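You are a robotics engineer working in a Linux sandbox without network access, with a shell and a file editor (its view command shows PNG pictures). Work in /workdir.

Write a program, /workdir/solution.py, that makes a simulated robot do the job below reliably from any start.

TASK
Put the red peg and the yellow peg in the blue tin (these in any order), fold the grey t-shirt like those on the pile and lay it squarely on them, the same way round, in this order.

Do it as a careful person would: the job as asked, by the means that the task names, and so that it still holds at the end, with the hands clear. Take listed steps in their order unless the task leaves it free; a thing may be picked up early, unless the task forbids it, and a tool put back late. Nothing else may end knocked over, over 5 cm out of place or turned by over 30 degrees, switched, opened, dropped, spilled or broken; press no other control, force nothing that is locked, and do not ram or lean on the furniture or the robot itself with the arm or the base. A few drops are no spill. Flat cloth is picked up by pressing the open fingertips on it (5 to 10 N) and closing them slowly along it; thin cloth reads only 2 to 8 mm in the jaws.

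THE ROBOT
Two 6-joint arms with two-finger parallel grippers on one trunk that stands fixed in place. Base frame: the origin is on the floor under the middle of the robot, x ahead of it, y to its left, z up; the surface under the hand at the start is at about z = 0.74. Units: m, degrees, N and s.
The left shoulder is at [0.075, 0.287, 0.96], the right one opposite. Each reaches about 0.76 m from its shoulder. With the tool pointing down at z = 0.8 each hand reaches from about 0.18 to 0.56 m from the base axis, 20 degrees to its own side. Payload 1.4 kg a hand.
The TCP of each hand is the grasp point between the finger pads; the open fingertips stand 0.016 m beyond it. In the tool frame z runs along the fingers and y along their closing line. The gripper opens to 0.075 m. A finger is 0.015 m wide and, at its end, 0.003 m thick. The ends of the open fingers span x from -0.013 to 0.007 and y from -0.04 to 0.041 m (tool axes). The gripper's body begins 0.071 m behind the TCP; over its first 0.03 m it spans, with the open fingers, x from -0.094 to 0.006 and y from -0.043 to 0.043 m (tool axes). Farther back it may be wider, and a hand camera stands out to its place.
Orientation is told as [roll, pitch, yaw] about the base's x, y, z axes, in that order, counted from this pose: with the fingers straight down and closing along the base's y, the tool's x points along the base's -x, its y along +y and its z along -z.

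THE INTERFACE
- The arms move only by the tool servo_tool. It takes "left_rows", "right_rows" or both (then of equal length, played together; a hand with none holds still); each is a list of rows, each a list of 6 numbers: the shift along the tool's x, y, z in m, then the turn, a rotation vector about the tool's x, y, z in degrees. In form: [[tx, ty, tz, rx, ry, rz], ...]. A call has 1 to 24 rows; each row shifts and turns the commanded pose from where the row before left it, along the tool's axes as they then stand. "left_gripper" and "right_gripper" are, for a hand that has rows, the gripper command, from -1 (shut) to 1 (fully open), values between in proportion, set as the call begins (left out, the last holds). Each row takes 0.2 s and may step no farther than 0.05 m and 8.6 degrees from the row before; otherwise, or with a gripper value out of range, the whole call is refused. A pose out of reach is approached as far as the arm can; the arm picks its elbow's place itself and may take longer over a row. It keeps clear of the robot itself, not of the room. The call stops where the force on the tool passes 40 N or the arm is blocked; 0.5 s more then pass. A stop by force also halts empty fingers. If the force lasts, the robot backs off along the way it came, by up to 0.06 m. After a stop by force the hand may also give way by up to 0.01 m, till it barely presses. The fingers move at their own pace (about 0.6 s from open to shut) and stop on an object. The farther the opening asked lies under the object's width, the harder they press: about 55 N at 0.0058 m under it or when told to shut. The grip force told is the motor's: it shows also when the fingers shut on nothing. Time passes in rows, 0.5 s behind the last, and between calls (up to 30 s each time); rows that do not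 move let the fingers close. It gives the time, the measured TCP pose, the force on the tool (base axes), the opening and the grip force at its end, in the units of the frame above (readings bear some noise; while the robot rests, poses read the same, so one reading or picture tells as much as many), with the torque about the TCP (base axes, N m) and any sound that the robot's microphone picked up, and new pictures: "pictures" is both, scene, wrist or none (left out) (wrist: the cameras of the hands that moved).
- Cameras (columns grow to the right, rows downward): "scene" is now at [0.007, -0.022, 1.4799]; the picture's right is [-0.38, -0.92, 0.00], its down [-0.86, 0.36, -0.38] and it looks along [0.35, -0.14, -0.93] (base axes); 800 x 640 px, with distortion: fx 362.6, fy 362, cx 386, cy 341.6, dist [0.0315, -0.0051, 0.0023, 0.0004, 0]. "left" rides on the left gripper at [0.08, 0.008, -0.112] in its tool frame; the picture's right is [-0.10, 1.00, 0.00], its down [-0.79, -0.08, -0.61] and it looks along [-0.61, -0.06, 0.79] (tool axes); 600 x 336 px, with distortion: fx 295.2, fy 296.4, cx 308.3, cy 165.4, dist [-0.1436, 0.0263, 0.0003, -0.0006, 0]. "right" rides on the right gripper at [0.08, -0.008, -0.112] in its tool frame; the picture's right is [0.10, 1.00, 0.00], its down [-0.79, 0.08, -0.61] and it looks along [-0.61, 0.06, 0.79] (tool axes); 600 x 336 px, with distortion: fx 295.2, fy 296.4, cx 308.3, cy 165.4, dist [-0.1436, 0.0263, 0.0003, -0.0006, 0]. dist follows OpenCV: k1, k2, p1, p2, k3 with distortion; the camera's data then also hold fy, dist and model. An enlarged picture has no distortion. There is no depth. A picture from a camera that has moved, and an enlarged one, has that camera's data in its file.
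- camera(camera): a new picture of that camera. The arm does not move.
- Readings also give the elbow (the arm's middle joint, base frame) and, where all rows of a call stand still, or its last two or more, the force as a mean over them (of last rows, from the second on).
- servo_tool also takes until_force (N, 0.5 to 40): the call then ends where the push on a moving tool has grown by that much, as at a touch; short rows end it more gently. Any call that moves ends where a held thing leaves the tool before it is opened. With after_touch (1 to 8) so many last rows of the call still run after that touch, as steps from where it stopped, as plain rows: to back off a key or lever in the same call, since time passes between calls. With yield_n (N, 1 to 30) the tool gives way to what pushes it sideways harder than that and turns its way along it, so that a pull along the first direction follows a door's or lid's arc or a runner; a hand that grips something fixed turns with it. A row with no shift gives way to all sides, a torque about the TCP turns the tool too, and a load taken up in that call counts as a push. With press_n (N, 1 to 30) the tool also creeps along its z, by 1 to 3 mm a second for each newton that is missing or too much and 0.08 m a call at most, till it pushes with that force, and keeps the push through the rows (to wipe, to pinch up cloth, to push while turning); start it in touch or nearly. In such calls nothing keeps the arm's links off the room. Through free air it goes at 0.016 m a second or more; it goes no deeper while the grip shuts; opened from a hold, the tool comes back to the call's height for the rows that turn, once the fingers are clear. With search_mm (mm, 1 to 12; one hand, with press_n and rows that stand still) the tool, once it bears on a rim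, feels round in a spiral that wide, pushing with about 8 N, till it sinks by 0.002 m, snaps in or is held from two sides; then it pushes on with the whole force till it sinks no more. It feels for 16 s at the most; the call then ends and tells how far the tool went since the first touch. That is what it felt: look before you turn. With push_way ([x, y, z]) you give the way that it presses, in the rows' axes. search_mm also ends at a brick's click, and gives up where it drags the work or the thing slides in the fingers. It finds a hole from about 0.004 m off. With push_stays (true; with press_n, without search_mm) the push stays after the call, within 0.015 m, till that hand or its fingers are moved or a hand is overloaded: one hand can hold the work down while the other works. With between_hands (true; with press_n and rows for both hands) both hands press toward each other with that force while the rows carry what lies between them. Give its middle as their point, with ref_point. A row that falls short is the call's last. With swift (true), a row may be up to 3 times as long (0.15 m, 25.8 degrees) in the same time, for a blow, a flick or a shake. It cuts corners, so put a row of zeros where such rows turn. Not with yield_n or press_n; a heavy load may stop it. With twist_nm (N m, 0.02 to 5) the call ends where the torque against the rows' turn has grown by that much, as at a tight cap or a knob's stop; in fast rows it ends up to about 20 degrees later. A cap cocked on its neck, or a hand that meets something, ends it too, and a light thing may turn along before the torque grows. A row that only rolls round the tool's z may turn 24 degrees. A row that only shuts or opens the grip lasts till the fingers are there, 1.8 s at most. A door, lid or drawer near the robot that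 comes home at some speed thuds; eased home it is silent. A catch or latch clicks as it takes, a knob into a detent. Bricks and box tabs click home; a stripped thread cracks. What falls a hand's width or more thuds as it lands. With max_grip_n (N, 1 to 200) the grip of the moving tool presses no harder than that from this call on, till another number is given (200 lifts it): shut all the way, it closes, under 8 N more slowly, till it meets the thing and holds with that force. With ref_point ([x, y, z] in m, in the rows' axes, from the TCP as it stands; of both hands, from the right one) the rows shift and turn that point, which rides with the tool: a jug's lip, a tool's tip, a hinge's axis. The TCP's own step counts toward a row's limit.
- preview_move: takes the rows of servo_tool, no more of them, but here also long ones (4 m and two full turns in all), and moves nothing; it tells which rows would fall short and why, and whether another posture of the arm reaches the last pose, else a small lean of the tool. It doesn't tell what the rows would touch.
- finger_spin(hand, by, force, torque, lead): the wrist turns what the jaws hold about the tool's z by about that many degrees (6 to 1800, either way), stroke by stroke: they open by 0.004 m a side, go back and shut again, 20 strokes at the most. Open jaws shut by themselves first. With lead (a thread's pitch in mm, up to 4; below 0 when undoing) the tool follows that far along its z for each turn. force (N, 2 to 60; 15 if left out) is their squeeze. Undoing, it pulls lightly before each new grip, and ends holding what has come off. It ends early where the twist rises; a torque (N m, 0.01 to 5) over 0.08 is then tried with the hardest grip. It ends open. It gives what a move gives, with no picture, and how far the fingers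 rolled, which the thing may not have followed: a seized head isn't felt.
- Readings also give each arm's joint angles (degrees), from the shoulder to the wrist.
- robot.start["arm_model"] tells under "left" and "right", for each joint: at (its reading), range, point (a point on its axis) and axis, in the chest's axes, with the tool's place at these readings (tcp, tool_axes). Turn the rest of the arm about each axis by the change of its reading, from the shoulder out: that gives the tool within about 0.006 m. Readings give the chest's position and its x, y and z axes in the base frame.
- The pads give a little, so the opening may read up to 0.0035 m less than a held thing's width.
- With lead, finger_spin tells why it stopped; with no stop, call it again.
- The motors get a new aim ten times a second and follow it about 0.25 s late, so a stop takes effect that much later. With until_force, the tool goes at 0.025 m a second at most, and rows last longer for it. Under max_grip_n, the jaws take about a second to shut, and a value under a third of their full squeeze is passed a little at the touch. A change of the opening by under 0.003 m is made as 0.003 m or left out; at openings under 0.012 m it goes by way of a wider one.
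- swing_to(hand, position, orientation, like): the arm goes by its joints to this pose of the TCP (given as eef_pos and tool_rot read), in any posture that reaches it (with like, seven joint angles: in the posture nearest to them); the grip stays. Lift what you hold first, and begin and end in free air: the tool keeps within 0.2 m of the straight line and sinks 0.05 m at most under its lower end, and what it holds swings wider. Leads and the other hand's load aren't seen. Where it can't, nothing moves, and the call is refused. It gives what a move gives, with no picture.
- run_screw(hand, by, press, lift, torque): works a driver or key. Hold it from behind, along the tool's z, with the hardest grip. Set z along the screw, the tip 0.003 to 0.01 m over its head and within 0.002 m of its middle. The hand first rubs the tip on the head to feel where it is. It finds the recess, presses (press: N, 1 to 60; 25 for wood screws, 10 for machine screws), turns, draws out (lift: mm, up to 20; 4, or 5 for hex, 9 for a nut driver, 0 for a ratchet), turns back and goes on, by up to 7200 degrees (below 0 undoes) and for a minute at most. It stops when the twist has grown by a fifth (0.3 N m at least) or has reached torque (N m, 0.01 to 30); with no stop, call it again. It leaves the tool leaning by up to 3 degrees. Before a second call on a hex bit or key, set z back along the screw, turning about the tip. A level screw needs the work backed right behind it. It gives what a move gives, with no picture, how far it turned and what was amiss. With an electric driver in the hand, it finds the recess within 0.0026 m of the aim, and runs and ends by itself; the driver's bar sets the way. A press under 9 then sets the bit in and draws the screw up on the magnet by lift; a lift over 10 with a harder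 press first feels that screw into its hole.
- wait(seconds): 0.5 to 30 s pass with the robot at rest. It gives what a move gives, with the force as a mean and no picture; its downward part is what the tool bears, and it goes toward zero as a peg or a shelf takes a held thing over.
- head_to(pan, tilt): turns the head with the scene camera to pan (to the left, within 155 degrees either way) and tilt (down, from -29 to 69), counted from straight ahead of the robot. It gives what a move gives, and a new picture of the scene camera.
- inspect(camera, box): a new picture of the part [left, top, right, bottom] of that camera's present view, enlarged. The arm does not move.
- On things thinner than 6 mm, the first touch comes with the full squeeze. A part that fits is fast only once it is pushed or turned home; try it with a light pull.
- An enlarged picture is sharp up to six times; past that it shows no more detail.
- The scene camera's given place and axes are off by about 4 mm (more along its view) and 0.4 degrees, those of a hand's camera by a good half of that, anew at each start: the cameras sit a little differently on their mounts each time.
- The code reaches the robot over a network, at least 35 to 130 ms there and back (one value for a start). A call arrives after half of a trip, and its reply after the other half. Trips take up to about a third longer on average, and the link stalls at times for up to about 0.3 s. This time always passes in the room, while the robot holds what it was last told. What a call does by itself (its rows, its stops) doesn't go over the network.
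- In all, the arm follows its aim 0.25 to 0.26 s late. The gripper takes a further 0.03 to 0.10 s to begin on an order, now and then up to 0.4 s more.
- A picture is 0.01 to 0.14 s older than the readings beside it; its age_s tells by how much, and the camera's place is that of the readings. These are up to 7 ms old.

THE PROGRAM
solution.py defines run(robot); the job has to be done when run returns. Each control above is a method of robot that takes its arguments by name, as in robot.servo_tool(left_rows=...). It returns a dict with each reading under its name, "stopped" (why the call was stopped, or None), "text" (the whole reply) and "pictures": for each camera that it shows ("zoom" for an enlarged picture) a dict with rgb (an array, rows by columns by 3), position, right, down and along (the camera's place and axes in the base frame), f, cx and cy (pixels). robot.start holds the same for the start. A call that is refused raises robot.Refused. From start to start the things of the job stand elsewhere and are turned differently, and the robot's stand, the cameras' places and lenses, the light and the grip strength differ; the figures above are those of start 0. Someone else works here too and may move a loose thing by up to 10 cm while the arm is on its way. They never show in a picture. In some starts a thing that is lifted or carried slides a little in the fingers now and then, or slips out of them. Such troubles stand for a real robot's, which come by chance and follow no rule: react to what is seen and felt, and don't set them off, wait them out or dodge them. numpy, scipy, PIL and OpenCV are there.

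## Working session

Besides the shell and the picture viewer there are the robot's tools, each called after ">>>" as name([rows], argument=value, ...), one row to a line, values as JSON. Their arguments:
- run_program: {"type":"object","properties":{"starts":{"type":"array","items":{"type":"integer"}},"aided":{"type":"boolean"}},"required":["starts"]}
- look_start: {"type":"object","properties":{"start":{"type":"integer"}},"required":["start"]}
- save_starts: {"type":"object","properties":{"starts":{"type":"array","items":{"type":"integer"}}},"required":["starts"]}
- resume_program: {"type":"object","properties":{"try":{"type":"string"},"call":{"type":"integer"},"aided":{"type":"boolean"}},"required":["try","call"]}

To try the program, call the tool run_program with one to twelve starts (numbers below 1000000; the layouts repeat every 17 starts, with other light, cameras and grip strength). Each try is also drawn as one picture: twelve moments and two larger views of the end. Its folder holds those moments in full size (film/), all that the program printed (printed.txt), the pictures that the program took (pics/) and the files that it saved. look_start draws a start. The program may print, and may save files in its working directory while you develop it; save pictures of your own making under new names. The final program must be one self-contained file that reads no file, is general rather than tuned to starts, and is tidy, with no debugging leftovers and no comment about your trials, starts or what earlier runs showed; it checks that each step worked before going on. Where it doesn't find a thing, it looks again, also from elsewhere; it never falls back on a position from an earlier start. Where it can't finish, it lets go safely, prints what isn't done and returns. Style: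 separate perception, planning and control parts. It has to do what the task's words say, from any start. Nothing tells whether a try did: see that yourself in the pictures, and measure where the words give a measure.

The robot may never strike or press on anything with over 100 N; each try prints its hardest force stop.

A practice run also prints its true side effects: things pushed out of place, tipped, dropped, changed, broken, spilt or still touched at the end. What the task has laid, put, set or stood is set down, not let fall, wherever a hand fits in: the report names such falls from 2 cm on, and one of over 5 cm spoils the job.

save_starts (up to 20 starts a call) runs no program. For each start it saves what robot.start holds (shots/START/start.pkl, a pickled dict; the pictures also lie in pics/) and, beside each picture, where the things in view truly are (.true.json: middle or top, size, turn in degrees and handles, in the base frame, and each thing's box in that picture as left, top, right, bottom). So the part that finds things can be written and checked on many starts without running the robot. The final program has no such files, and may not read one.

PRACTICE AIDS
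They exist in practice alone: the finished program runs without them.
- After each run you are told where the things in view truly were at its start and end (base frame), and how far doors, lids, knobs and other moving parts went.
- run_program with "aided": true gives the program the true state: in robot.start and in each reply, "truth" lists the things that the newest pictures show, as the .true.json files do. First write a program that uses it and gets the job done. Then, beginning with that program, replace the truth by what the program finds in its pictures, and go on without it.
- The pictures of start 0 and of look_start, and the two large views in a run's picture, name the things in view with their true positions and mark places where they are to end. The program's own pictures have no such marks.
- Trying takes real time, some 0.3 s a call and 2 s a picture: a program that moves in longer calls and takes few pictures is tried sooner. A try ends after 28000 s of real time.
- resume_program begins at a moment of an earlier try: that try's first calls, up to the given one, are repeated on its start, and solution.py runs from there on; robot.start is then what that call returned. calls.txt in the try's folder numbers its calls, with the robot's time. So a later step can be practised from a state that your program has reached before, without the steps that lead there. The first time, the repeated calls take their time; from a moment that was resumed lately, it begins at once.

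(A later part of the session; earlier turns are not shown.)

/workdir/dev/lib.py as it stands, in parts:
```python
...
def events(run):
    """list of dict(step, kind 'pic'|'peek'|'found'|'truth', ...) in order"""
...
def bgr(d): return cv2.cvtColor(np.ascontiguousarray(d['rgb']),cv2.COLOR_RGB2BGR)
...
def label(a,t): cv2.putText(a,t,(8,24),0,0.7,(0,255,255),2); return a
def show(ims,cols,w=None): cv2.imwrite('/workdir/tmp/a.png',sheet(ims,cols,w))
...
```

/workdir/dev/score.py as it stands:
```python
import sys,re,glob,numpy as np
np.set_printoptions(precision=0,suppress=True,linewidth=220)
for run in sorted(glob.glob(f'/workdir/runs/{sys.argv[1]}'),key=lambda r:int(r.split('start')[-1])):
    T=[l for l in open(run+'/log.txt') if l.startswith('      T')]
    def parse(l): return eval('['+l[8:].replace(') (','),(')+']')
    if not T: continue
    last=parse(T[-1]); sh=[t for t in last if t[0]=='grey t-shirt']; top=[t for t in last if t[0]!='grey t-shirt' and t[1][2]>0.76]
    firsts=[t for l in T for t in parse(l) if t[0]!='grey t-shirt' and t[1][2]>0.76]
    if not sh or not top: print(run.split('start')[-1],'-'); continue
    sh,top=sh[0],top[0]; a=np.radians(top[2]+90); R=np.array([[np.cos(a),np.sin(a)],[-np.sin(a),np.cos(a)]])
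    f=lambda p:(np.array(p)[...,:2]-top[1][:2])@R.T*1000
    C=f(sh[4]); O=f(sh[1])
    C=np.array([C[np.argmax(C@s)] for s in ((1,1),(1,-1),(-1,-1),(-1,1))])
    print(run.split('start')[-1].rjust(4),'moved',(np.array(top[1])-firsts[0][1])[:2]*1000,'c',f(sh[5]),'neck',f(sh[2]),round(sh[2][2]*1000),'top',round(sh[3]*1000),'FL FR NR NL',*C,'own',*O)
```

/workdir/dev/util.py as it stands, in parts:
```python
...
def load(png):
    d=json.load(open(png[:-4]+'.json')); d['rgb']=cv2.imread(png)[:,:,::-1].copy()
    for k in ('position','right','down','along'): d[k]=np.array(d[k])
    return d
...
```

>>> run_program(starts=[0,12,39,8,2,22,36,7,5,17,4,24], aided=true)

```text
start 0: the program ran to its end; ended at 385 s after 219 calls; force stops 0; side effects: none; picture: runs/050_start0/film.png
truly, at the start (base frame, m): red peg middle [0.343, 0.074, 0.748], turned -112.0 degrees; peg tin top [0.628, 0.171, 0.744], turned -102.0 degrees; yellow peg middle [0.43, 0.079, 0.748], turned -90.0 degrees; grey t-shirt middle [0.444, -0.18, 0.742], its own corners (two of the hem, then the upper outer ends) [[0.184, -0.362, 0.742], [0.184, 0.002, 0.743], [0.571, 0.095, 0.743], [0.571, -0.455, 0.743]], the middle of its top edge [0.668, -0.18, 0.742], 100% lying open; hessian middle [0.332, 0.334, 0.759], its own corners [[0.314, 0.443, 0.743], [0.346, 0.346, 0.743], [0.417, 0.236, 0.743], [0.229, 0.319, 0.743]], 35% lying open; folded grey t-shirt middle [0.317, -0.538, 0.771], turned -91.0 degrees
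truly, at the end (base frame, m): red peg middle [0.628, 0.192, 0.752], turned -7.0 degrees; peg tin top [0.63, 0.17, 0.744], turned -101.0 degrees; yellow peg middle [0.628, 0.163, 0.752], turned -6.0 degrees; grey t-shirt middle [0.321, -0.545, 0.793], its own corners (two of the hem, then the upper outer ends) [[0.45, -0.513, 0.783], [0.445, -0.596, 0.791], [0.327, -0.498, 0.798], [0.313, -0.531, 0.793]], the middle of its top edge [0.428, -0.56, 0.789], 28% lying open; hessian middle [0.332, 0.334, 0.759], its own corners [[0.314, 0.443, 0.743], [0.346, 0.346, 0.743], [0.417, 0.236, 0.743], [0.229, 0.319, 0.743]], 35% lying open; folded grey t-shirt middle [0.317, -0.538, 0.771], turned -91.0 degrees; folded grey t-shirt middle [0.326, -0.547, 0.75], turned -93.0 degrees; short fence middle [0.53, 0.37, 0.758], turned -90.0 degrees; long fence middle [0.495, 0.635, 0.759], turned -90.0 degrees; short fence middle [0.58, 0.37, 0.758], turned -90.0 degrees

start 12: the program ran to its end; ended at 428 s after 245 calls; force stops 0; side effects: none; picture: runs/050_start12/film.png
truly, at the start (base frame, m): red peg middle [0.316, 0.176, 0.748], turned -164.0 degrees; peg tin top [0.668, 0.206, 0.744], turned -114.0 degrees; yellow peg middle [0.539, 0.223, 0.748], turned -51.0 degrees; grey t-shirt middle [0.444, -0.13, 0.742], its own corners (two of the hem, then the upper outer ends) [[0.184, -0.312, 0.742], [0.184, 0.052, 0.743], [0.571, 0.145, 0.743], [0.571, -0.405, 0.743]], the middle of its top edge [0.668, -0.13, 0.742], 100% lying open; hessian middle [0.332, 0.384, 0.759], its own corners [[0.314, 0.493, 0.743], [0.346, 0.396, 0.743], [0.417, 0.286, 0.743], [0.229, 0.369, 0.743]], 35% lying open; long fence middle [0.495, 0.685, 0.759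], turned -90.0 degrees; long fence middle [0.545, 0.685, 0.758], turned -90.0 degrees; short fence middle [0.53, 0.42, 0.758], turned -90.0 degrees; short fence middle [0.58, 0.42, 0.758], turned -90.0 degrees
truly, at the end (base frame, m): red peg middle [0.676, 0.225, 0.752], turned 149.0 degrees; peg tin top [0.668, 0.206, 0.744], turned -114.0 degrees; yellow peg middle [0.665, 0.194, 0.752], turned -26.0 degrees; grey t-shirt middle [0.343, -0.518, 0.793], its own corners (two of the hem, then the upper outer ends) [[0.464, -0.451, 0.784], [0.48, -0.533, 0.786], [0.327, -0.559, 0.795], [0.269, -0.439, 0.795]], the middle of its top edge [0.452, -0.51, 0.789], 28% lying open; hessian middle [0.332, 0.384, 0.759], its own corners [[0.314, 0.493, 0.743], [0.346, 0.396, 0.743], [0.417, 0.286, 0.743], [0.229, 0.369, 0.743]], 35% lying open; folded grey t-shirt middle [0.341, -0.513, 0.771], turned -79.0 degrees; folded grey t-shirt middle [0.355, -0.512, 0.75], turned -82.0 degrees; short fence middle [0.53, 0.42, 0.758], turned -90.0 degrees; short fence middle [0.58, 0.42, 0.758], turned -90.0 degrees; long fence middle [0.495, 0.685, 0.759], turned -90.0 degrees
While trying to fold its right side in: the right hand got no hold of the shirt.

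start 39: the program ran to its end; ended at 378 s after 213 calls; force stops 0; side effects: none; picture: runs/050_start39/film.png
truly, at the start (base frame, m): red peg middle [0.237, 0.036, 0.748], turned -25.0 degrees; peg tin top [0.586, 0.18, 0.744], turned -97.0 degrees; yellow peg middle [0.376, 0.063, 0.748], turned -90.0 degrees; grey t-shirt middle [0.444, -0.18, 0.742], its own corners (two of the hem, then the upper outer ends) [[0.184, -0.362, 0.742], [0.184, 0.002, 0.743], [0.571, 0.095, 0.743], [0.571, -0.455, 0.743]], the middle of its top edge [0.668, -0.18, 0.742], 100% lying open; hessian middle [0.332, 0.334, 0.759], its own corners [[0.314, 0.443, 0.743], [0.346, 0.346, 0.743], [0.417, 0.236, 0.743], [0.229, 0.319, 0.743]], 35% lying open; blue tin middle [0.586, 0.18, 0.757], turned -97.0 degrees; short fence middle [0.53, 0.37, 0.758], turned -90.0 degrees; short fence middle [0.58, 0.37, 0.758], turned -90.0 degrees
truly, at the end (base frame, m): red peg middle [0.566, 0.2, 0.769], turned -3.0 degrees; peg tin top [0.586, 0.18, 0.744], turned -97.0 degrees; yellow peg middle [0.587, 0.168, 0.752], turned 4.0 degrees; grey t-shirt middle [0.392, -0.573, 0.792], its own corners (two of the hem, then the upper outer ends) [[0.527, -0.535, 0.776], [0.529, -0.612, 0.787], [0.381, -0.581, 0.788], [0.358, -0.478, 0.791]], the middle of its top edge [0.488, -0.57, 0.788], 29% lying open; hessian middle [0.332, 0.334, 0.759], its own corners [[0.314, 0.443, 0.743], [0.346, 0.346, 0.743], [0.417, 0.236, 0.743], [0.229, 0.319, 0.743]], 35% lying open; folded grey t-shirt middle [0.39, -0.578, 0.771], turned -89.0 degrees; short fence middle [0.53, 0.37, 0.758], turned -90.0 degrees; folded grey t-shirt middle [0.4, -0.586, 0.75], turned -92.0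 degrees; long fence middle [0.495, 0.635, 0.759], turned -90.0 degrees; short fence middle [0.58, 0.37, 0.758], turned -90.0 degrees

start 8: the program ran to its end; ended at 362 s after 209 calls; force stops 0; side effects: red peg was let fall 4 cm into its place; picture: runs/050_start8/film.png
truly, at the start (base frame, m): red peg middle [0.429, 0.123, 0.748], turned -99.0 degrees; peg tin top [0.797, 0.155, 0.744], turned -57.0 degrees; yellow peg middle [0.501, 0.135, 0.748], turned -89.0 degrees; grey t-shirt middle [0.544, -0.13, 0.742], its own corners (two of the hem, then the upper outer ends) [[0.284, -0.312, 0.742], [0.284, 0.052, 0.743], [0.671, 0.145, 0.743], [0.671, -0.405, 0.743]], the middle of its top edge [0.768, -0.13, 0.742], 100% lying open; hessian middle [0.432, 0.384, 0.759], its own corners [[0.414, 0.493, 0.743], [0.446, 0.396, 0.743], [0.517, 0.286, 0.743], [0.329, 0.369, 0.743]], 35% lying open
truly, at the end (base frame, m): red peg middle [0.78, 0.15, 0.752], turned -7.0 degrees; peg tin top [0.797, 0.155, 0.744], turned -57.0 degrees; yellow peg middle [0.786, 0.148, 0.768], turned -12.0 degrees; grey t-shirt middle [0.412, -0.483, 0.792], its own corners (two of the hem, then the upper outer ends) [[0.536, -0.466, 0.788], [0.537, -0.533, 0.791], [0.419, -0.439, 0.796], [0.426, -0.533, 0.791]], the middle of its top edge [0.515, -0.509, 0.789], 28% lying open; hessian middle [0.432, 0.384, 0.759], its own corners [[0.414, 0.493, 0.743], [0.446, 0.396, 0.743], [0.517, 0.286, 0.743], [0.329, 0.369, 0.743]], 35% lying open; folded grey t-shirt middle [0.411, -0.484, 0.771], turned -96.0 degrees; folded grey t-shirt middle [0.419, -0.498, 0.75], turned -98.0 degrees

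start 2: the program ran to its end; ended at 358 s after 215 calls; force stops 0; side effects: none; picture: runs/050_start2/film.png
truly, at the start (base frame, m): red peg middle [0.373, 0.106, 0.748], turned -114.0 degrees; peg tin top [0.744, 0.129, 0.744], turned -102.0 degrees; yellow peg middle [0.466, 0.129, 0.748], turned -73.0 degrees; grey t-shirt middle [0.494, -0.13, 0.742], its own corners (two of the hem, then the upper outer ends) [[0.234, -0.312, 0.742], [0.234, 0.052, 0.743], [0.621, 0.145, 0.743], [0.621, -0.405, 0.743]], the middle of its top edge [0.718, -0.13, 0.742], 100% lying open; hessian middle [0.382, 0.384, 0.759], its own corners [[0.364, 0.493, 0.743], [0.396, 0.396, 0.743], [0.467, 0.286, 0.743], [0.279, 0.369, 0.743]], 35% lying open; folded grey t-shirt middle [0.404, -0.501, 0.771], turned -93.0 degrees
truly, at the end (base frame, m): red peg middle [0.75, 0.15, 0.752], turned -12.0 degrees; peg tin top [0.745, 0.128, 0.744], turned -102.0 degrees; yellow peg middle [0.745, 0.119, 0.752], turned -11.0 degrees; grey t-shirt middle [0.411, -0.494, 0.792], its own corners (two of the hem, then the upper outer ends) [[0.536, -0.475, 0.788], [0.541, -0.54, 0.788], [0.416, -0.447, 0.802], [0.421, -0.484, 0.786]], the middle of its top edge [0.517, -0.512, 0.789], 27% lying open; hessian middle [0.382, 0.384, 0.759], its own corners [[0.364, 0.493, 0.743], [0.396, 0.396, 0.743], [0.467, 0.286, 0.743], [0.279, 0.369, 0.743]], 35% lying open; folded grey t-shirt middle [0.404, -0.501, 0.771], turned -93.0 degrees; folded grey t-shirt middle [0.413, -0.512, 0.75], turned -96.0 degrees; short fence middle [0.58, 0.42, 0.758], turned -90.0 degrees
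While trying to lay it squarely on the pile: the shirt is not where it was seen.

start 22: the program ran to its end; ended at 353 s after 209 calls; force stops 0; side effects: none; picture: runs/050_start22/film.png
truly, at the start (base frame, m): red peg middle [0.237, 0.036, 0.748], turned -25.0 degrees; peg tin top [0.586, 0.18, 0.744], turned -97.0 degrees; yellow peg middle [0.376, 0.063, 0.748], turned -90.0 degrees; grey t-shirt middle [0.444, -0.18, 0.742], its own corners (two of the hem, then the upper outer ends) [[0.184, -0.362, 0.742], [0.184, 0.002, 0.743], [0.571, 0.095, 0.743], [0.571, -0.455, 0.743]], the middle of its top edge [0.668, -0.18, 0.742], 100% lying open; hessian middle [0.332, 0.334, 0.759], its own corners [[0.314, 0.443, 0.743], [0.346, 0.346, 0.743], [0.417, 0.236, 0.743], [0.229, 0.319, 0.743]], 35% lying open; blue tin middle [0.586, 0.18, 0.757], turned -97.0 degrees; short fence middle [0.53, 0.37, 0.758], turned -90.0 degrees; short fence middle [0.58, 0.37, 0.758], turned -90.0 degrees; folded grey t-shirt middle [0.39, -0.578, 0.771], turned -89.0 degrees; folded grey t-shirt middle [0.4, -0.586, 0.75], turned -92.0 degrees
truly, at the end (base frame, m): red peg middle [0.58, 0.196, 0.752], turned -11.0 degrees; peg tin top [0.587, 0.179, 0.744], turned -97.0 degrees; yellow peg middle [0.579, 0.168, 0.752], turned -4.0 degrees; grey t-shirt middle [0.395, -0.575, 0.792], its own corners (two of the hem, then the upper outer ends) [[0.524, -0.528, 0.788], [0.527, -0.612, 0.786], [0.379, -0.603, 0.795], [0.391, -0.589, 0.786]], the middle of its top edge [0.498, -0.57, 0.789], 30% lying open; hessian middle [0.332, 0.334, 0.759], its own corners [[0.314, 0.443, 0.743], [0.346, 0.346, 0.743], [0.417, 0.236, 0.743], [0.229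, 0.319, 0.743]], 35% lying open; folded grey t-shirt middle [0.39, -0.578, 0.771], turned -89.0 degrees; short fence middle [0.53, 0.37, 0.758], turned -90.0 degrees; folded grey t-shirt middle [0.4, -0.586, 0.75], turned -92.0 degrees; short fence middle [0.58, 0.37, 0.758], turned -90.0 degrees; long fence middle [0.495, 0.635, 0.759], turned -90.0 degrees

start 36: the program ran to its end; ended at 356 s after 216 calls; force stops 0; side effects: none; picture: runs/050_start36/film.png
truly, at the start (base frame, m): red peg middle [0.373, 0.106, 0.748], turned -114.0 degrees; peg tin top [0.744, 0.129, 0.744], turned -102.0 degrees; yellow peg middle [0.466, 0.129, 0.748], turned -73.0 degrees; grey t-shirt middle [0.494, -0.13, 0.742], its own corners (two of the hem, then the upper outer ends) [[0.234, -0.312, 0.742], [0.234, 0.052, 0.743], [0.621, 0.145, 0.743], [0.621, -0.405, 0.743]], the middle of its top edge [0.718, -0.13, 0.742], 100% lying open; hessian middle [0.382, 0.384, 0.759], its own corners [[0.364, 0.493, 0.743], [0.396, 0.396, 0.743], [0.467, 0.286, 0.743], [0.279, 0.369, 0.743]], 35% lying open; short fence middle [0.58, 0.42, 0.758], turned -90.0 degrees; folded grey t-shirt middle [0.404, -0.501, 0.771], turned -93.0 degrees; folded grey t-shirt middle [0.413, -0.512, 0.75], turned -96.0 degrees; long fence middle [0.545, 0.685, 0.759], turned -90.0 degrees
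truly, at the end (base frame, m): red peg middle [0.759, 0.149, 0.752], turned -13.0 degrees; peg tin top [0.747, 0.128, 0.744], turned -102.0 degrees; yellow peg middle [0.748, 0.128, 0.752], turned -7.0 degrees; grey t-shirt middle [0.41, -0.497, 0.792], its own corners (two of the hem, then the upper outer ends) [[0.547, -0.463, 0.774], [0.543, -0.556, 0.779], [0.409, -0.464, 0.796], [0.389, -0.497, 0.787]], the middle of its top edge [0.506, -0.507, 0.788], 29% lying open; hessian middle [0.382, 0.384, 0.759], its own corners [[0.364, 0.493, 0.743], [0.396, 0.396, 0.743], [0.467, 0.286, 0.743], [0.279, 0.369, 0.743]], 35% lying open; folded grey t-shirt middle [0.404, -0.501, 0.771], turned -93.0 degrees; folded grey t-shirt middle [0.413, -0.512, 0.75], turned -96.0 degrees; short fence middle [0.58, 0.42, 0.758], turned -90.0 degrees

start 7: the program ran to its end; ended at 367 s after 214 calls; force stops 0; side effects: none; picture: runs/050_start7/film.png
truly, at the start (base frame, m): red peg middle [0.335, 0.014, 0.748], turned -121.0 degrees; peg tin top [0.688, 0.079, 0.744], turned -115.0 degrees; yellow peg middle [0.402, 0.022, 0.748], turned -86.0 degrees; grey t-shirt middle [0.444, -0.23, 0.742], its own corners (two of the hem, then the upper outer ends) [[0.184, -0.412, 0.742], [0.184, -0.048, 0.743], [0.571, 0.045, 0.743], [0.571, -0.505, 0.743]], the middle of its top edge [0.668, -0.23, 0.742], 100% lying open; long fence middle [0.495, 0.585, 0.759], turned -90.0 degrees; hessian middle [0.332, 0.284, 0.759], its own corners [[0.314, 0.393, 0.743], [0.346, 0.296, 0.743], [0.417, 0.186, 0.743], [0.229, 0.269, 0.743]], 35% lying open; long fence middle [0.545, 0.585, 0.758], turned -90.0 degrees; short fence middle [0.53, 0.32, 0.758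], turned -90.0 degrees; short fence middle [0.58, 0.32, 0.758], turned -90.0 degrees; casting frame leaflet middle [0.734, 0.505, 0.873], turned -90.0 degrees; folded grey t-shirt middle [0.359, -0.607, 0.771], turned -99.0 degrees; folded grey t-shirt middle [0.367, -0.623, 0.75], turned -101.0 degrees
truly, at the end (base frame, m): red peg middle [0.69, 0.096, 0.752], turned -27.0 degrees; peg tin top [0.688, 0.079, 0.744], turned -115.0 degrees; yellow peg middle [0.683, 0.067, 0.752], turned -25.0 degrees; grey t-shirt middle [0.364, -0.6, 0.792], its own corners (two of the hem, then the upper outer ends) [[0.507, -0.584, 0.778], [0.486, -0.663, 0.786], [0.387, -0.581, 0.797], [0.341, -0.625, 0.787]], the middle of its top edge [0.466, -0.612, 0.79], 29% lying open; hessian middle [0.332, 0.284, 0.759], its own corners [[0.314, 0.393, 0.743], [0.346, 0.296, 0.743], [0.417, 0.185, 0.743], [0.229, 0.269, 0.743]], 35% lying open; folded grey t-shirt middle [0.359, -0.607, 0.771], turned -99.0 degrees; folded grey t-shirt middle [0.367, -0.623, 0.75], turned -101.0 degrees; long fence middle [0.495, 0.585, 0.759], turned -90.0 degrees; short fence middle [0.53, 0.32, 0.758], turned -90.0 degrees; long fence middle [0.545, 0.585, 0.758], turned -90.0 degrees; short fence middle [0.58, 0.32, 0.758], turned -90.0 degrees

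start 5: the program ran to its end; ended at 350 s after 208 calls; force stops 0; side effects: none; picture: runs/050_start5/film.png
truly, at the start (base frame, m): red peg middle [0.237, 0.036, 0.748], turned -25.0 degrees; peg tin top [0.586, 0.18, 0.744], turned -97.0 degrees; yellow peg middle [0.376, 0.063, 0.748], turned -90.0 degrees; grey t-shirt middle [0.444, -0.18, 0.742], its own corners (two of the hem, then the upper outer ends) [[0.184, -0.362, 0.742], [0.184, 0.002, 0.743], [0.571, 0.095, 0.743], [0.571, -0.455, 0.743]], the middle of its top edge [0.668, -0.18, 0.742], 100% lying open; hessian middle [0.332, 0.334, 0.759], its own corners [[0.314, 0.443, 0.743], [0.346, 0.346, 0.743], [0.417, 0.236, 0.743], [0.229, 0.319, 0.743]], 35% lying open; blue tin middle [0.586, 0.18, 0.757], turned -97.0 degrees; short fence middle [0.53, 0.37, 0.758], turned -90.0 degrees; short fence middle [0.58, 0.37, 0.758], turned -90.0 degrees; folded grey t-shirt middle [0.39, -0.578, 0.771], turned -89.0 degrees
truly, at the end (base frame, m): red peg middle [0.579, 0.207, 0.752], turned -19.0 degrees; peg tin top [0.566, 0.184, 0.744], turned -96.0 degrees; yellow peg middle [0.563, 0.167, 0.752], turned 2.0 degrees; grey t-shirt middle [0.395, -0.575, 0.792], its own corners (two of the hem, then the upper outer ends) [[0.527, -0.529, 0.784], [0.526, -0.616, 0.788], [0.379, -0.568, 0.806], [0.392, -0.596, 0.786]], the middle of its top edge [0.499, -0.582, 0.789], 28% lying open; hessian middle [0.332, 0.334, 0.759], its own corners [[0.314, 0.443, 0.743], [0.346, 0.346, 0.743], [0.417, 0.236, 0.743], [0.229, 0.319, 0.743]], 35% lying open; folded grey t-shirt middle [0.39, -0.578, 0.771], turned -89.0 degrees; short fence middle [0.53, 0.37, 0.758], turned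 -90.0 degrees; folded grey t-shirt middle [0.4, -0.586, 0.75], turned -92.0 degrees; long fence middle [0.495, 0.635, 0.759], turned -90.0 degrees; short fence middle [0.58, 0.37, 0.758], turned -90.0 degrees; long fence middle [0.545, 0.635, 0.758], turned -90.0 degrees

start 17: the program ran to its end; ended at 376 s after 224 calls; force stops 0; side effects: none; picture: runs/050_start17/film.png
truly, at the start (base frame, m): red peg middle [0.343, 0.074, 0.748], turned -112.0 degrees; peg tin top [0.628, 0.171, 0.744], turned -102.0 degrees; yellow peg middle [0.43, 0.079, 0.748], turned -90.0 degrees; grey t-shirt middle [0.444, -0.18, 0.742], its own corners (two of the hem, then the upper outer ends) [[0.184, -0.362, 0.742], [0.184, 0.002, 0.743], [0.571, 0.095, 0.743], [0.571, -0.455, 0.743]], the middle of its top edge [0.668, -0.18, 0.742], 100% lying open; hessian middle [0.332, 0.334, 0.759], its own corners [[0.314, 0.443, 0.743], [0.346, 0.346, 0.743], [0.417, 0.236, 0.743], [0.229, 0.319, 0.743]], 35% lying open; blue tin middle [0.628, 0.171, 0.757], turned -102.0 degrees; short fence middle [0.53, 0.37, 0.758], turned -90.0 degrees; short fence middle [0.58, 0.37, 0.758], turned -90.0 degrees; folded grey t-shirt middle [0.317, -0.538, 0.771], turned -91.0 degrees
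truly, at the end (base frame, m): red peg middle [0.628, 0.196, 0.752], turned -9.0 degrees; peg tin top [0.628, 0.17, 0.744], turned -102.0 degrees; yellow peg middle [0.626, 0.165, 0.752], turned -9.0 degrees; grey t-shirt middle [0.319, -0.546, 0.793], its own corners (two of the hem, then the upper outer ends) [[0.452, -0.507, 0.783], [0.447, -0.59, 0.79], [0.305, -0.515, 0.792], [0.334, -0.515, 0.794]], the middle of its top edge [0.424, -0.558, 0.789], 28% lying open; hessian middle [0.332, 0.334, 0.759], its own corners [[0.314, 0.443, 0.743], [0.346, 0.346, 0.743], [0.417, 0.236, 0.743], [0.229, 0.319, 0.743]], 35% lying open; folded grey t-shirt middle [0.317, -0.538, 0.771], turned -91.0 degrees; folded grey t-shirt middle [0.326, -0.547, 0.75], turned -93.0 degrees; short fence middle [0.53, 0.37, 0.758], turned -90.0 degrees; long fence middle [0.495, 0.635, 0.759], turned -90.0 degrees; short fence middle [0.58, 0.37, 0.758], turned -90.0 degrees; long fence middle [0.545, 0.635, 0.758], turned -90.0 degrees

start 4: the program ran to its end; ended at 379 s after 218 calls; force stops 0; side effects: none; picture: runs/050_start4/film.png
truly, at the start (base frame, m): red peg middle [0.332, 0.068, 0.748], turned -30.0 degrees; peg tin top [0.622, 0.171, 0.744], turned -95.0 degrees; yellow peg middle [0.44, 0.09, 0.748], turned -89.0 degrees; grey t-shirt middle [0.444, -0.18, 0.742], its own corners (two of the hem, then the upper outer ends) [[0.184, -0.362, 0.742], [0.184, 0.002, 0.743], [0.571, 0.095, 0.743], [0.571, -0.455, 0.743]], the middle of its top edge [0.668, -0.18, 0.742], 100% lying open; hessian middle [0.332, 0.334, 0.759], its own corners [[0.314, 0.443, 0.743], [0.346, 0.346, 0.743], [0.417, 0.236, 0.743], [0.229, 0.319, 0.743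]], 35% lying open; blue tin middle [0.622, 0.171, 0.757], turned -95.0 degrees; short fence middle [0.53, 0.37, 0.758], turned -90.0 degrees; short fence middle [0.58, 0.37, 0.758], turned -90.0 degrees
truly, at the end (base frame, m): red peg middle [0.624, 0.186, 0.752], turned -16.0 degrees; peg tin top [0.622, 0.17, 0.744], turned -95.0 degrees; yellow peg middle [0.628, 0.153, 0.752], turned -12.0 degrees; grey t-shirt middle [0.387, -0.583, 0.792], its own corners (two of the hem, then the upper outer ends) [[0.515, -0.542, 0.782], [0.514, -0.63, 0.787], [0.39, -0.549, 0.791], [0.376, -0.621, 0.787]], the middle of its top edge [0.499, -0.59, 0.789], 28% lying open; hessian middle [0.332, 0.334, 0.759], its own corners [[0.314, 0.443, 0.743], [0.346, 0.346, 0.743], [0.417, 0.236, 0.743], [0.229, 0.319, 0.743]], 35% lying open; folded grey t-shirt middle [0.383, -0.571, 0.771], turned -89.0 degrees; short fence middle [0.53, 0.37, 0.758], turned -90.0 degrees; folded grey t-shirt middle [0.393, -0.578, 0.75], turned -92.0 degrees; long fence middle [0.495, 0.635, 0.759], turned -90.0 degrees; short fence middle [0.58, 0.37, 0.758], turned -90.0 degrees; long fence middle [0.545, 0.635, 0.758], turned -90.0 degrees

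start 24: the program ran to its end; ended at 376 s after 224 calls; force stops 0; side effects: none; picture: runs/050_start24/film.png
truly, at the start (base frame, m): red peg middle [0.335, 0.014, 0.748], turned -121.0 degrees; peg tin top [0.688, 0.079, 0.744], turned -115.0 degrees; yellow peg middle [0.402, 0.022, 0.748], turned -86.0 degrees; grey t-shirt middle [0.444, -0.23, 0.742], its own corners (two of the hem, then the upper outer ends) [[0.184, -0.412, 0.742], [0.184, -0.048, 0.743], [0.571, 0.045, 0.743], [0.571, -0.505, 0.743]], the middle of its top edge [0.668, -0.23, 0.742], 100% lying open; long fence middle [0.495, 0.585, 0.759], turned -90.0 degrees; hessian middle [0.332, 0.284, 0.759], its own corners [[0.314, 0.393, 0.743], [0.346, 0.296, 0.743], [0.417, 0.186, 0.743], [0.229, 0.269, 0.743]], 35% lying open; long fence middle [0.545, 0.585, 0.758], turned -90.0 degrees; short fence middle [0.53, 0.32, 0.758], turned -90.0 degrees; short fence middle [0.58, 0.32, 0.758], turned -90.0 degrees; casting frame leaflet middle [0.734, 0.505, 0.873], turned -90.0 degrees
truly, at the end (base frame, m): red peg middle [0.695, 0.099, 0.752], turned -24.0 degrees; peg tin top [0.688, 0.079, 0.744], turned -115.0 degrees; yellow peg middle [0.683, 0.066, 0.752], turned -14.0 degrees; grey t-shirt middle [0.357, -0.61, 0.792], its own corners (two of the hem, then the upper outer ends) [[0.497, -0.588, 0.785], [0.487, -0.668, 0.787], [0.328, -0.659, 0.8], [0.378, -0.549, 0.791]], the middle of its top edge [0.456, -0.627, 0.788], 29% lying open; hessian middle [0.333, 0.284, 0.759], its own corners [[0.315, 0.394, 0.743], [0.346, 0.296, 0.743], [0.417, 0.186, 0.743], [0.229, 0.269, 0.743]], 35% lying open; folded grey t-shirt middle [0.359, -0.607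, 0.771], turned -99.0 degrees; folded grey t-shirt middle [0.367, -0.623, 0.75], turned -101.0 degrees; long fence middle [0.495, 0.585, 0.759], turned -90.0 degrees; short fence middle [0.53, 0.32, 0.758], turned -90.0 degrees; long fence middle [0.545, 0.585, 0.758], turned -90.0 degrees; short fence middle [0.58, 0.32, 0.758], turned -90.0 degrees
```

```bash
cd /workdir && python dev/score.py '050_start*'; python dev/holds.py '050*' | grep "^4\|^3r"; python dev/stages.py '050_start*' 0.17 0.00115 5:0 end:0 6; for s in 0 2 4 5 7 8 12 17 22 24 36 39; do echo $s $(grep "VARIANT\|find_overhang\|find_far_fold" runs/050_start$s/log.txt | sed 's/.*: //; s/\(0\.[0-9][0-9][0-9]\)[0-9]*/\1/g' ); done
```

```text
   0 moved [0. 0.] c [ 4. -7.] neck [111. -20.] 789 top 816 FL FR NR NL [138.  89.] [ 122. -112.] [-101. -100.] [-98.  97.] own [133.  27.] [129. -56.] [ 9. 40.] [-4.  7.]
   2 moved [0. 0.] c [7. 7.] neck [113.  -5.] 789 top 817 FL FR NR NL [135. 108.] [132. -91.] [-92. -92.] [-103.  102.] own [130.  33.] [139. -32.] [ 9. 55.] [16. 18.]
   4 moved [-1.  0.] c [  4. -12.] neck [116. -21.] 789 top 815 FL FR NR NL [141.  90.] [ 127. -106.] [-101. -103.] [-96.  91.] own [132.  27.] [130. -61.] [ 7. 22.] [ -8. -50.]
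   5 moved [0. 0.] c [5. 3.] neck [109.  -6.] 789 top 819 FL FR NR NL [140. 108.] [132. -98.] [-95. -93.] [-97. 103.] own [138.  47.] [135. -40.] [-11.  10.] [  2. -18.]
   7 moved [0. 0.] c [4. 8.] neck [106.  12.] 790 top 814 FL FR NR NL [142. 108.] [133. -90.] [-99. -96.] [-101.  113.] own [143.  46.] [134. -35.] [24. 30.] [-15. -21.]
   8 moved [0. 0.] c [1. 1.] neck [106. -14.] 789 top 816 FL FR NR NL [134. 106.] [131. -97.] [-103.  -90.] [-105.  102.] own [122.  31.] [130. -36.] [ 3. 46.] [ 20. -47.]
  12 moved [0. 0.] c [ 1. -5.] neck [110. -18.] 789 top 820 FL FR NR NL [129. 112.] [132. -95.] [-103. -100.] [-102.   85.] own [133.  37.] [133. -46.] [-23. -42.] [-57.  86.]
  17 moved [0. 0.] c [ 2. -8.] neck [107. -18.] 789 top 821 FL FR NR NL [133.  96.] [ 128. -106.] [-101. -102.] [-103.   92.] own [134.  33.] [131. -50.] [-12.  23.] [17. 23.]
  22 moved [0. 0.] c [5. 3.] neck [108.   6.] 789 top 816 FL FR NR NL [140. 109.] [135. -93.] [-96. -94.] [-100.  112.] own [135.  48.] [136. -36.] [-11. -25.] [  1. -11.]
  24 moved [0. 0.] c [-2. -3.] neck [99. -5.] 788 top 816 FL FR NR NL [135. 101.] [135. -97.] [-102. -100.] [-98. 101.] own [133.  40.] [136. -40.] [-22. -56.] [10. 60.]
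  36 moved [0. 0.] c [6. 4.] neck [102.  -1.] 788 top 819 FL FR NR NL [146. 105.] [141. -98.] [-92. -91.] [-101.  103.] own [141.  45.] [142. -48.] [ 3. 37.] [-15.   3.]
  39 moved [0. 0.] c [2. 5.] neck [98.  6.] 788 top 820 FL FR NR NL [143. 105.] [135. -93.] [-99. -93.] [-104.  102.] own [138.  41.] [138. -36.] [-9. -3.] [-30. 101.]
3r 50:12''|-0.5|0.0 50:17|+2.3|3.5 50:0|+2.3|3.1>2.7 50:22|+2.4|3.2>2.9 50:24|+2.5|2.2 50:8|+2.6|3.6>3.2 50:36|+2.7|2.2 50:12|+2.8|2.2 50:7|+2.8|3.3>1.8 50:5|+2.8|3.2 50:2|+2.9|2.8 50:4|+2.9|3.8 50:39|+3.0|3.8 50:12|+3.5|1.3 50:12'|+4.5|1.1 
4l 50:0'|-8.1|3.9 50:17|-6.2|4.2>3.8 50:12|-5.9|4.0 50:0|-5.4|0.0 50:4'|-5.3|2.3 50:8|-4.8|4.7>4.2 50:5|-4.6|3.5 50:39|-4.6|4.2 50:4|-4.5|0.0 50:7|-4.4|4.2 50:24|-4.2|3.8 50:22|-3.7|2.3 50:36|-3.6|3.6 50:2|-3.0|4.2>3.5 
4r 50:17''|+0.8|4.2 50:7|+3.8|4.0>1.9 50:17|+3.8|0.0 50:22|+4.0|3.2 50:5|+4.2|3.7>2.0 50:0|+4.4|3.7>2.4 50:36|+4.5|1.1 50:17'|+4.8|0.0 50:2|+4.9|2.4 50:12|+5.2|3.2 50:39|+5.3|3.2 50:24|+5.5|4.3>3.8 50:8|+6.0|4.2 50:36'|+6.5|1.7 50:4|+7.3|3.8 
0 VARIANT 0 [0.236 0.241] [0.234 0.238] 0.324 0.014
2 VARIANT 1 [0.239 0.245] [0.233 0.234] 0.318 0.319 0.007
4 VARIANT 1 [0.236 0.243] [0.235 0.23 ] 0.324 0.016
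5 VARIANT 2 [0.247 0.239] [0.227 0.237] 0.335 0.008
7 VARIANT 1 [0.243 0.237] [0.224 0.237] 0.322 0.007
8 VARIANT 0 [0.233 0.241] [0.233 0.235] 0.317 0.002
12 VARIANT 1 [0.223 0.247] [0.224 0.225] 0.324 0.022
17 VARIANT 0 [0.231 0.246] [0.233 0.235] 0.322 0.015
22 VARIANT 2 [0.251 0.248] [0.223 0.229] 0.335 0.011
24 VARIANT 2 [0.245 0.240] [0.225 0.237] 0.331 0.009
36 VARIANT 0 [0.236 0.248] [0.233 0.236] 0.330 0.008
39 VARIANT 2 [0.246 0.255] [0.222 0.232] 0.337 0.008
```

View /workdir/tmp/a.png

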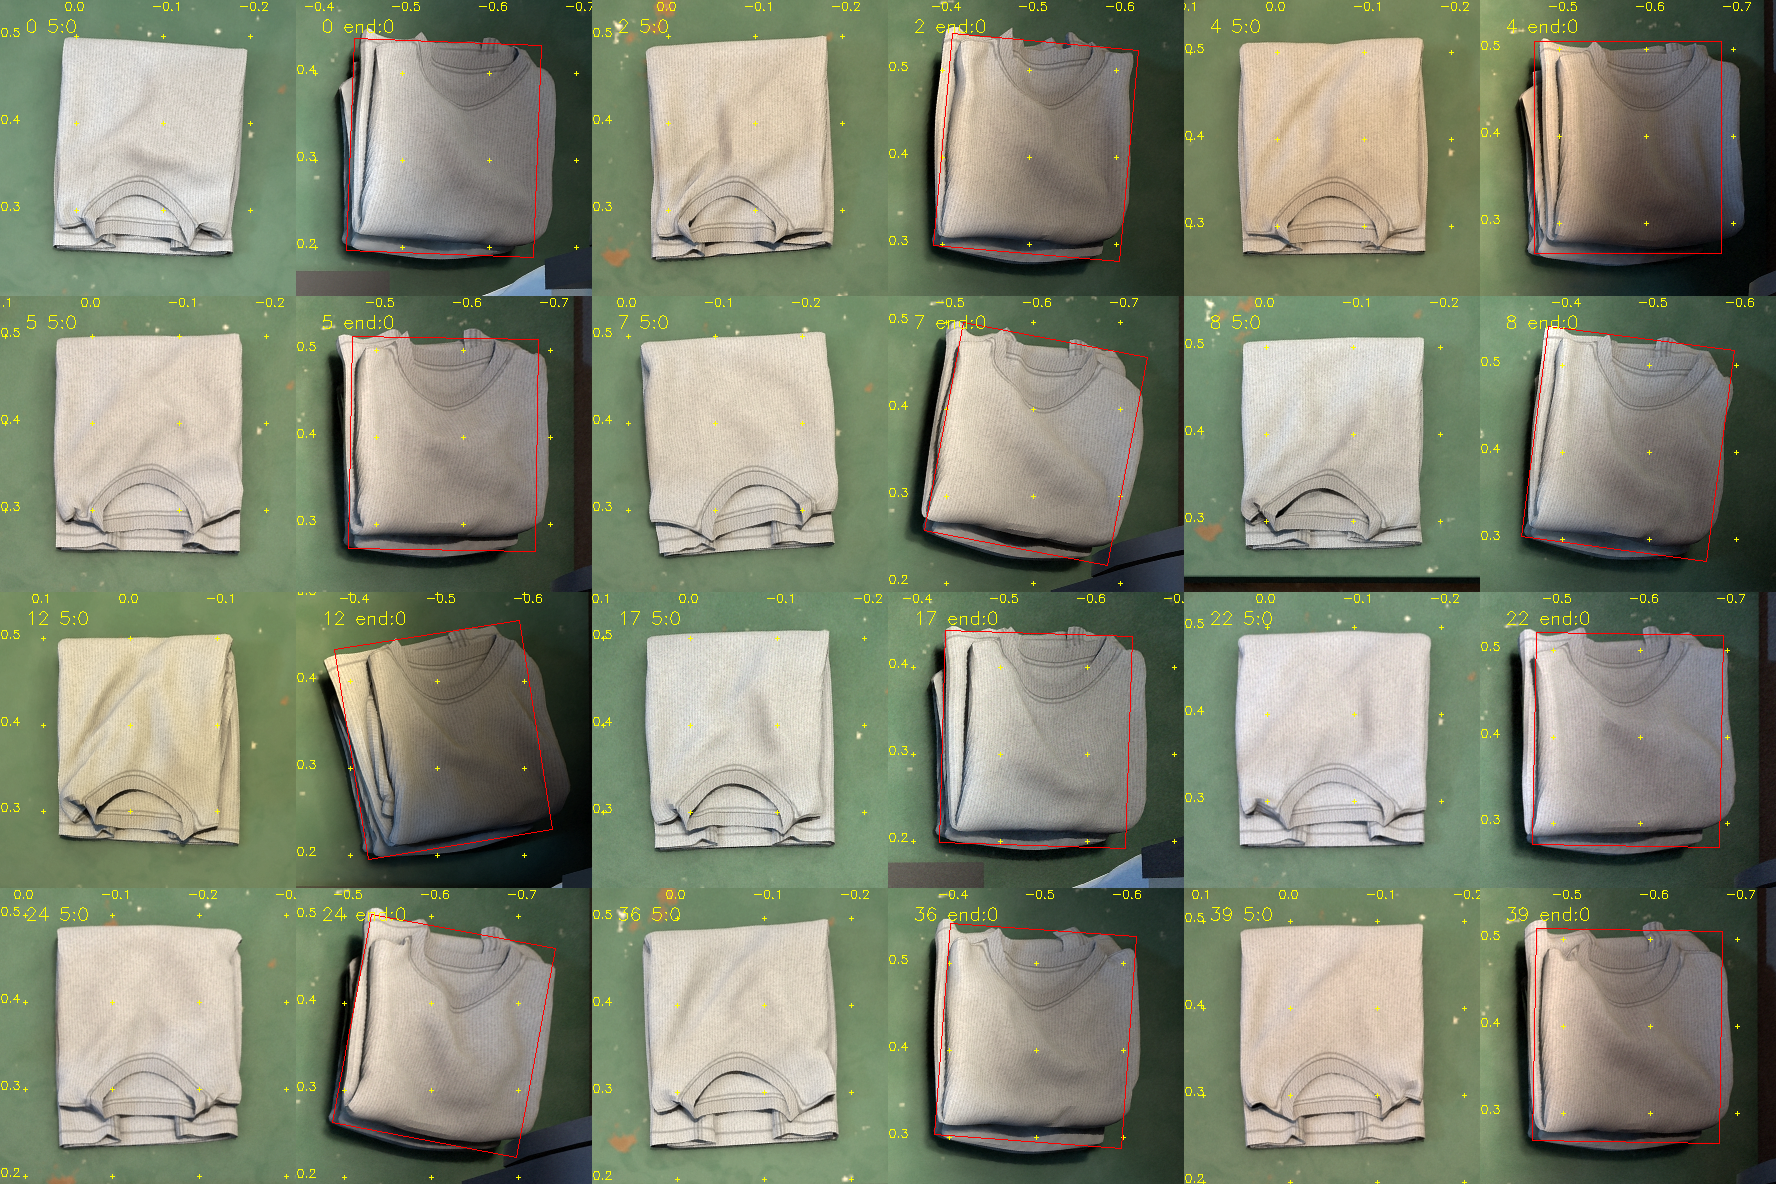

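```bash
cd /workdir && python - <<'E'
exec(open('/workdir/dev/lib.py').read())
ims=[]
for s in (39,5,8):
    r=f'/workdir/runs/050_start{s}'; E=events(r)
    L=[e for e in E if e['step']=='0' and any(f.startswith('tin_from_hand') for f in e['found'])]
    ims.append(label(bgr(load(L[-1]['file'])),f'{s} lookout'))
    for st in '01':
        z=[e for e in E if e['step']==st and e['cam']=='zoom'][-1]
        a=bgr(load(z['file'])); ims.append(label(cv2.resize(a,(420,336)),f'{s} after {st}'))
e=[e for e in events('/workdir/runs/050_start2') if e['step']=='7' and e['cam']=='right']
ims+= [bgr(load(x['file'])) for x in e]
show(ims,3)
E
for s in 39 5; do sed -n '/^== 0/,/^== 2/p' runs/050_start$s/log.txt | grep -v "^      d\|^      T\|inspe" | cut -c1-150 | grep -A7 "tin_from_hand"; done; sed -n '/^== 7/,$p' runs/050_start2/log.txt | grep "fit\|PRINT\|servo" | cut -c1-140 | head -14
```

```text
   > tin_from_hand: Box([0.5933 0.1741],-6.2,[0.104 0.094])
 17   25.3 servo l3 [0.602 0.187 0.809] [-8. 17.  0.] F[-3. -0. -0.] w17.0 g58 
 18   26.7 servo l4 [0.589 0.191 0.767] [-9. 14.  0.] F[-5.  1.  6.] w17.0 g58 
 19   27.5 servo l1 [0.591 0.19  0.765] [-8. 14. -0.] F[-5.  2.  4.] w17.0 g58 
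 20   28.6 servo l1 [0.601 0.189 0.764] [-8. 16. -0.] F[0. 0. 2.] w29.0 g0 
 21   29.9 servo l3 [0.601 0.19  0.814] [-8. 17. -0.] F[-5.  1.  0.] w29.0 g0 
 22   32.7 servo l11 [0.534 0.191 0.874] [-8.  8.  0.] F[ 4. -1.  0.] w29.0 g0 
 23   36.9 servo l18 [0.247 0.417 0.986] [21. 11.  0.] F[2. 1. 1.] w29.0 g0 
--
   > tin_from_hand: Box([0.5937 0.1756],-5.4,[0.104 0.094])
 40   57.3 servo l4 [0.609 0.158 0.8  ] [-3. 20. -0.] F[-3.  1. -2.] w17.0 g58 
 41   58.8 servo l4 [0.603 0.161 0.764] [-3. 19.  0.] F[ 1. -1.  2.] w17.0 g58 
 42   59.6 servo l1 [0.607 0.16  0.761] [-3. 20.  0.] F[-2.  0.  2.] w17.0 g58 
 43   60.7 servo l1 [0.61  0.159 0.761] [-3. 20.  0.] F[-6.  2.  0.] w29.0 g0 
 44   61.7 servo l2 [0.604 0.16  0.802] [-3. 20.  0.] F[ 0. -0. -1.] w29.0 g0 
 45   64.6 servo l11 [0.533 0.191 0.88 ] [-7. 10.  0.] F[ 4. -1.  0.] w29.0 g0 
 46   68.8 servo l18 [0.253 0.426 0.982] [20. 10. -0.] F[ 2.  0. -0.] w29.0 g0 
   > tin_from_hand: Box([0.5908 0.1739],-6.2,[0.104 0.094])
 15   21.5 servo l3 [0.606 0.186 0.809] [-8. 17. -0.] F[-2. -0. -1.] w17.0 g58 
 16   22.9 servo l4 [0.589 0.191 0.767] [-9. 14.  0.] F[-3.  0.  1.] w17.0 g59 
 17   23.9 servo l1 [0.599 0.189 0.768] [-8. 16.  0.] F[-5.  1. -0.] w17.0 g58 
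 18   24.8 servo l1 [0.598 0.189 0.762] [-9. 16.  0.] F[ 6. -1.  1.] w29.0 g0 
 19   25.9 servo l3 [0.603 0.189 0.821] [-8. 18. -0.] F[-5.  0.  1.] w29.0 g0 
 20   28.5 servo l10 [0.537 0.192 0.876] [-8.  9.  0.] F[ 5. -1.  0.] w29.0 g0 
 21   32.6 servo l18 [0.247 0.417 0.983] [21. 10.  0.] F[1. 1. 1.] w29.0 g0 
--
   > tin_from_hand: Box([0.5776 0.1788],-3.6,[0.104 0.094])
 36   48.6 servo l3 [0.594 0.161 0.796] [-3. 16. -1.] F[-2.  1. -0.] w16.3 g58 
 37   50.0 servo l4 [0.571 0.167 0.763] [-3. 12.  1.] F[-5.  0. 11.] w16.3 g58 
 38   50.9 servo l1 [0.574 0.167 0.761] [-3. 12.  1.] F[-2.  1. 20.] w16.3 g58 
 39   51.8 servo l1 [0.585 0.163 0.749] [-3. 14.  0.] F[-1.  0.  1.] w28.3 g0 
 40   53.0 servo l3 [0.59  0.161 0.804] [-3. 16. -0.] F[-3.  1.  0.] w28.3 g0 
 41   55.7 servo l11 [0.523 0.196 0.874] [-8.  9.  0.] F[ 4. -1.  1.] w28.3 g0 
 42   59.9 servo l18 [0.254 0.425 0.984] [20. 10.  0.] F[2. 1. 1.] w28.3 g0 
   > fit_box: Box([ 0.6992 -0.293 ],0.5,[0.2406 0.2109])
189  317.1 servo r23 [ 0.597 -0.393  0.799] [-49.   9.   7.] F[-2. -0.  1.] w54.6 g0 
   > fit [ 0. 19. -7.] [ 3.  -0.3 -0.2] 26 0.0
PRINT While trying to lay it squarely on the pile: the shirt is not where it was seen.
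191  318.1 servo r1 [ 0.607 -0.395  0.797] [-49.  11.   8.] F[-10.   2.   3.] w39.5 g1 
192  319.5 servo r4 [ 0.596 -0.394  0.858] [-49.  14.  11.] F[ 4. -2.  1.] w39.5 g0 
193  324.5 servo r22 [ 0.073 -0.575  0.961] [-88.  11.   2.] F[ 0.  0. -1.] w39.5 g0 
   > fit_box: Box([ 0.6992 -0.293 ],0.5,[0.2406 0.2109])
196  330.4 servo r23 [ 0.585 -0.377  0.795] [-47.   9.   7.] F[-4.  1. -1.] w54.6 g0 
   > fit [-6.  4. -4.] [ 0.7  0.8 -0.1] 29 1.0
198  331.7 servo r3 [ 0.6   -0.388  0.767] [-48.  12.   9.] F[ 1. -0.  1.] w54.6 g0 
199  333.1 servo r4 [ 0.595 -0.387  0.748] [-48.  11.   8.] F[-5.  1.  5.] w54.6 g0 P 
200  334.0 servo r2 [ 0.596 -0.386  0.748] [-48.  11.   9.] F[-3.  1.  7.] w54.6 g0 P 
201  335.7 servo r1 [ 0.603 -0.384  0.748] [-49.  11.  10.] F[ 0. -0.  7.] w30.1 g0 P 
```

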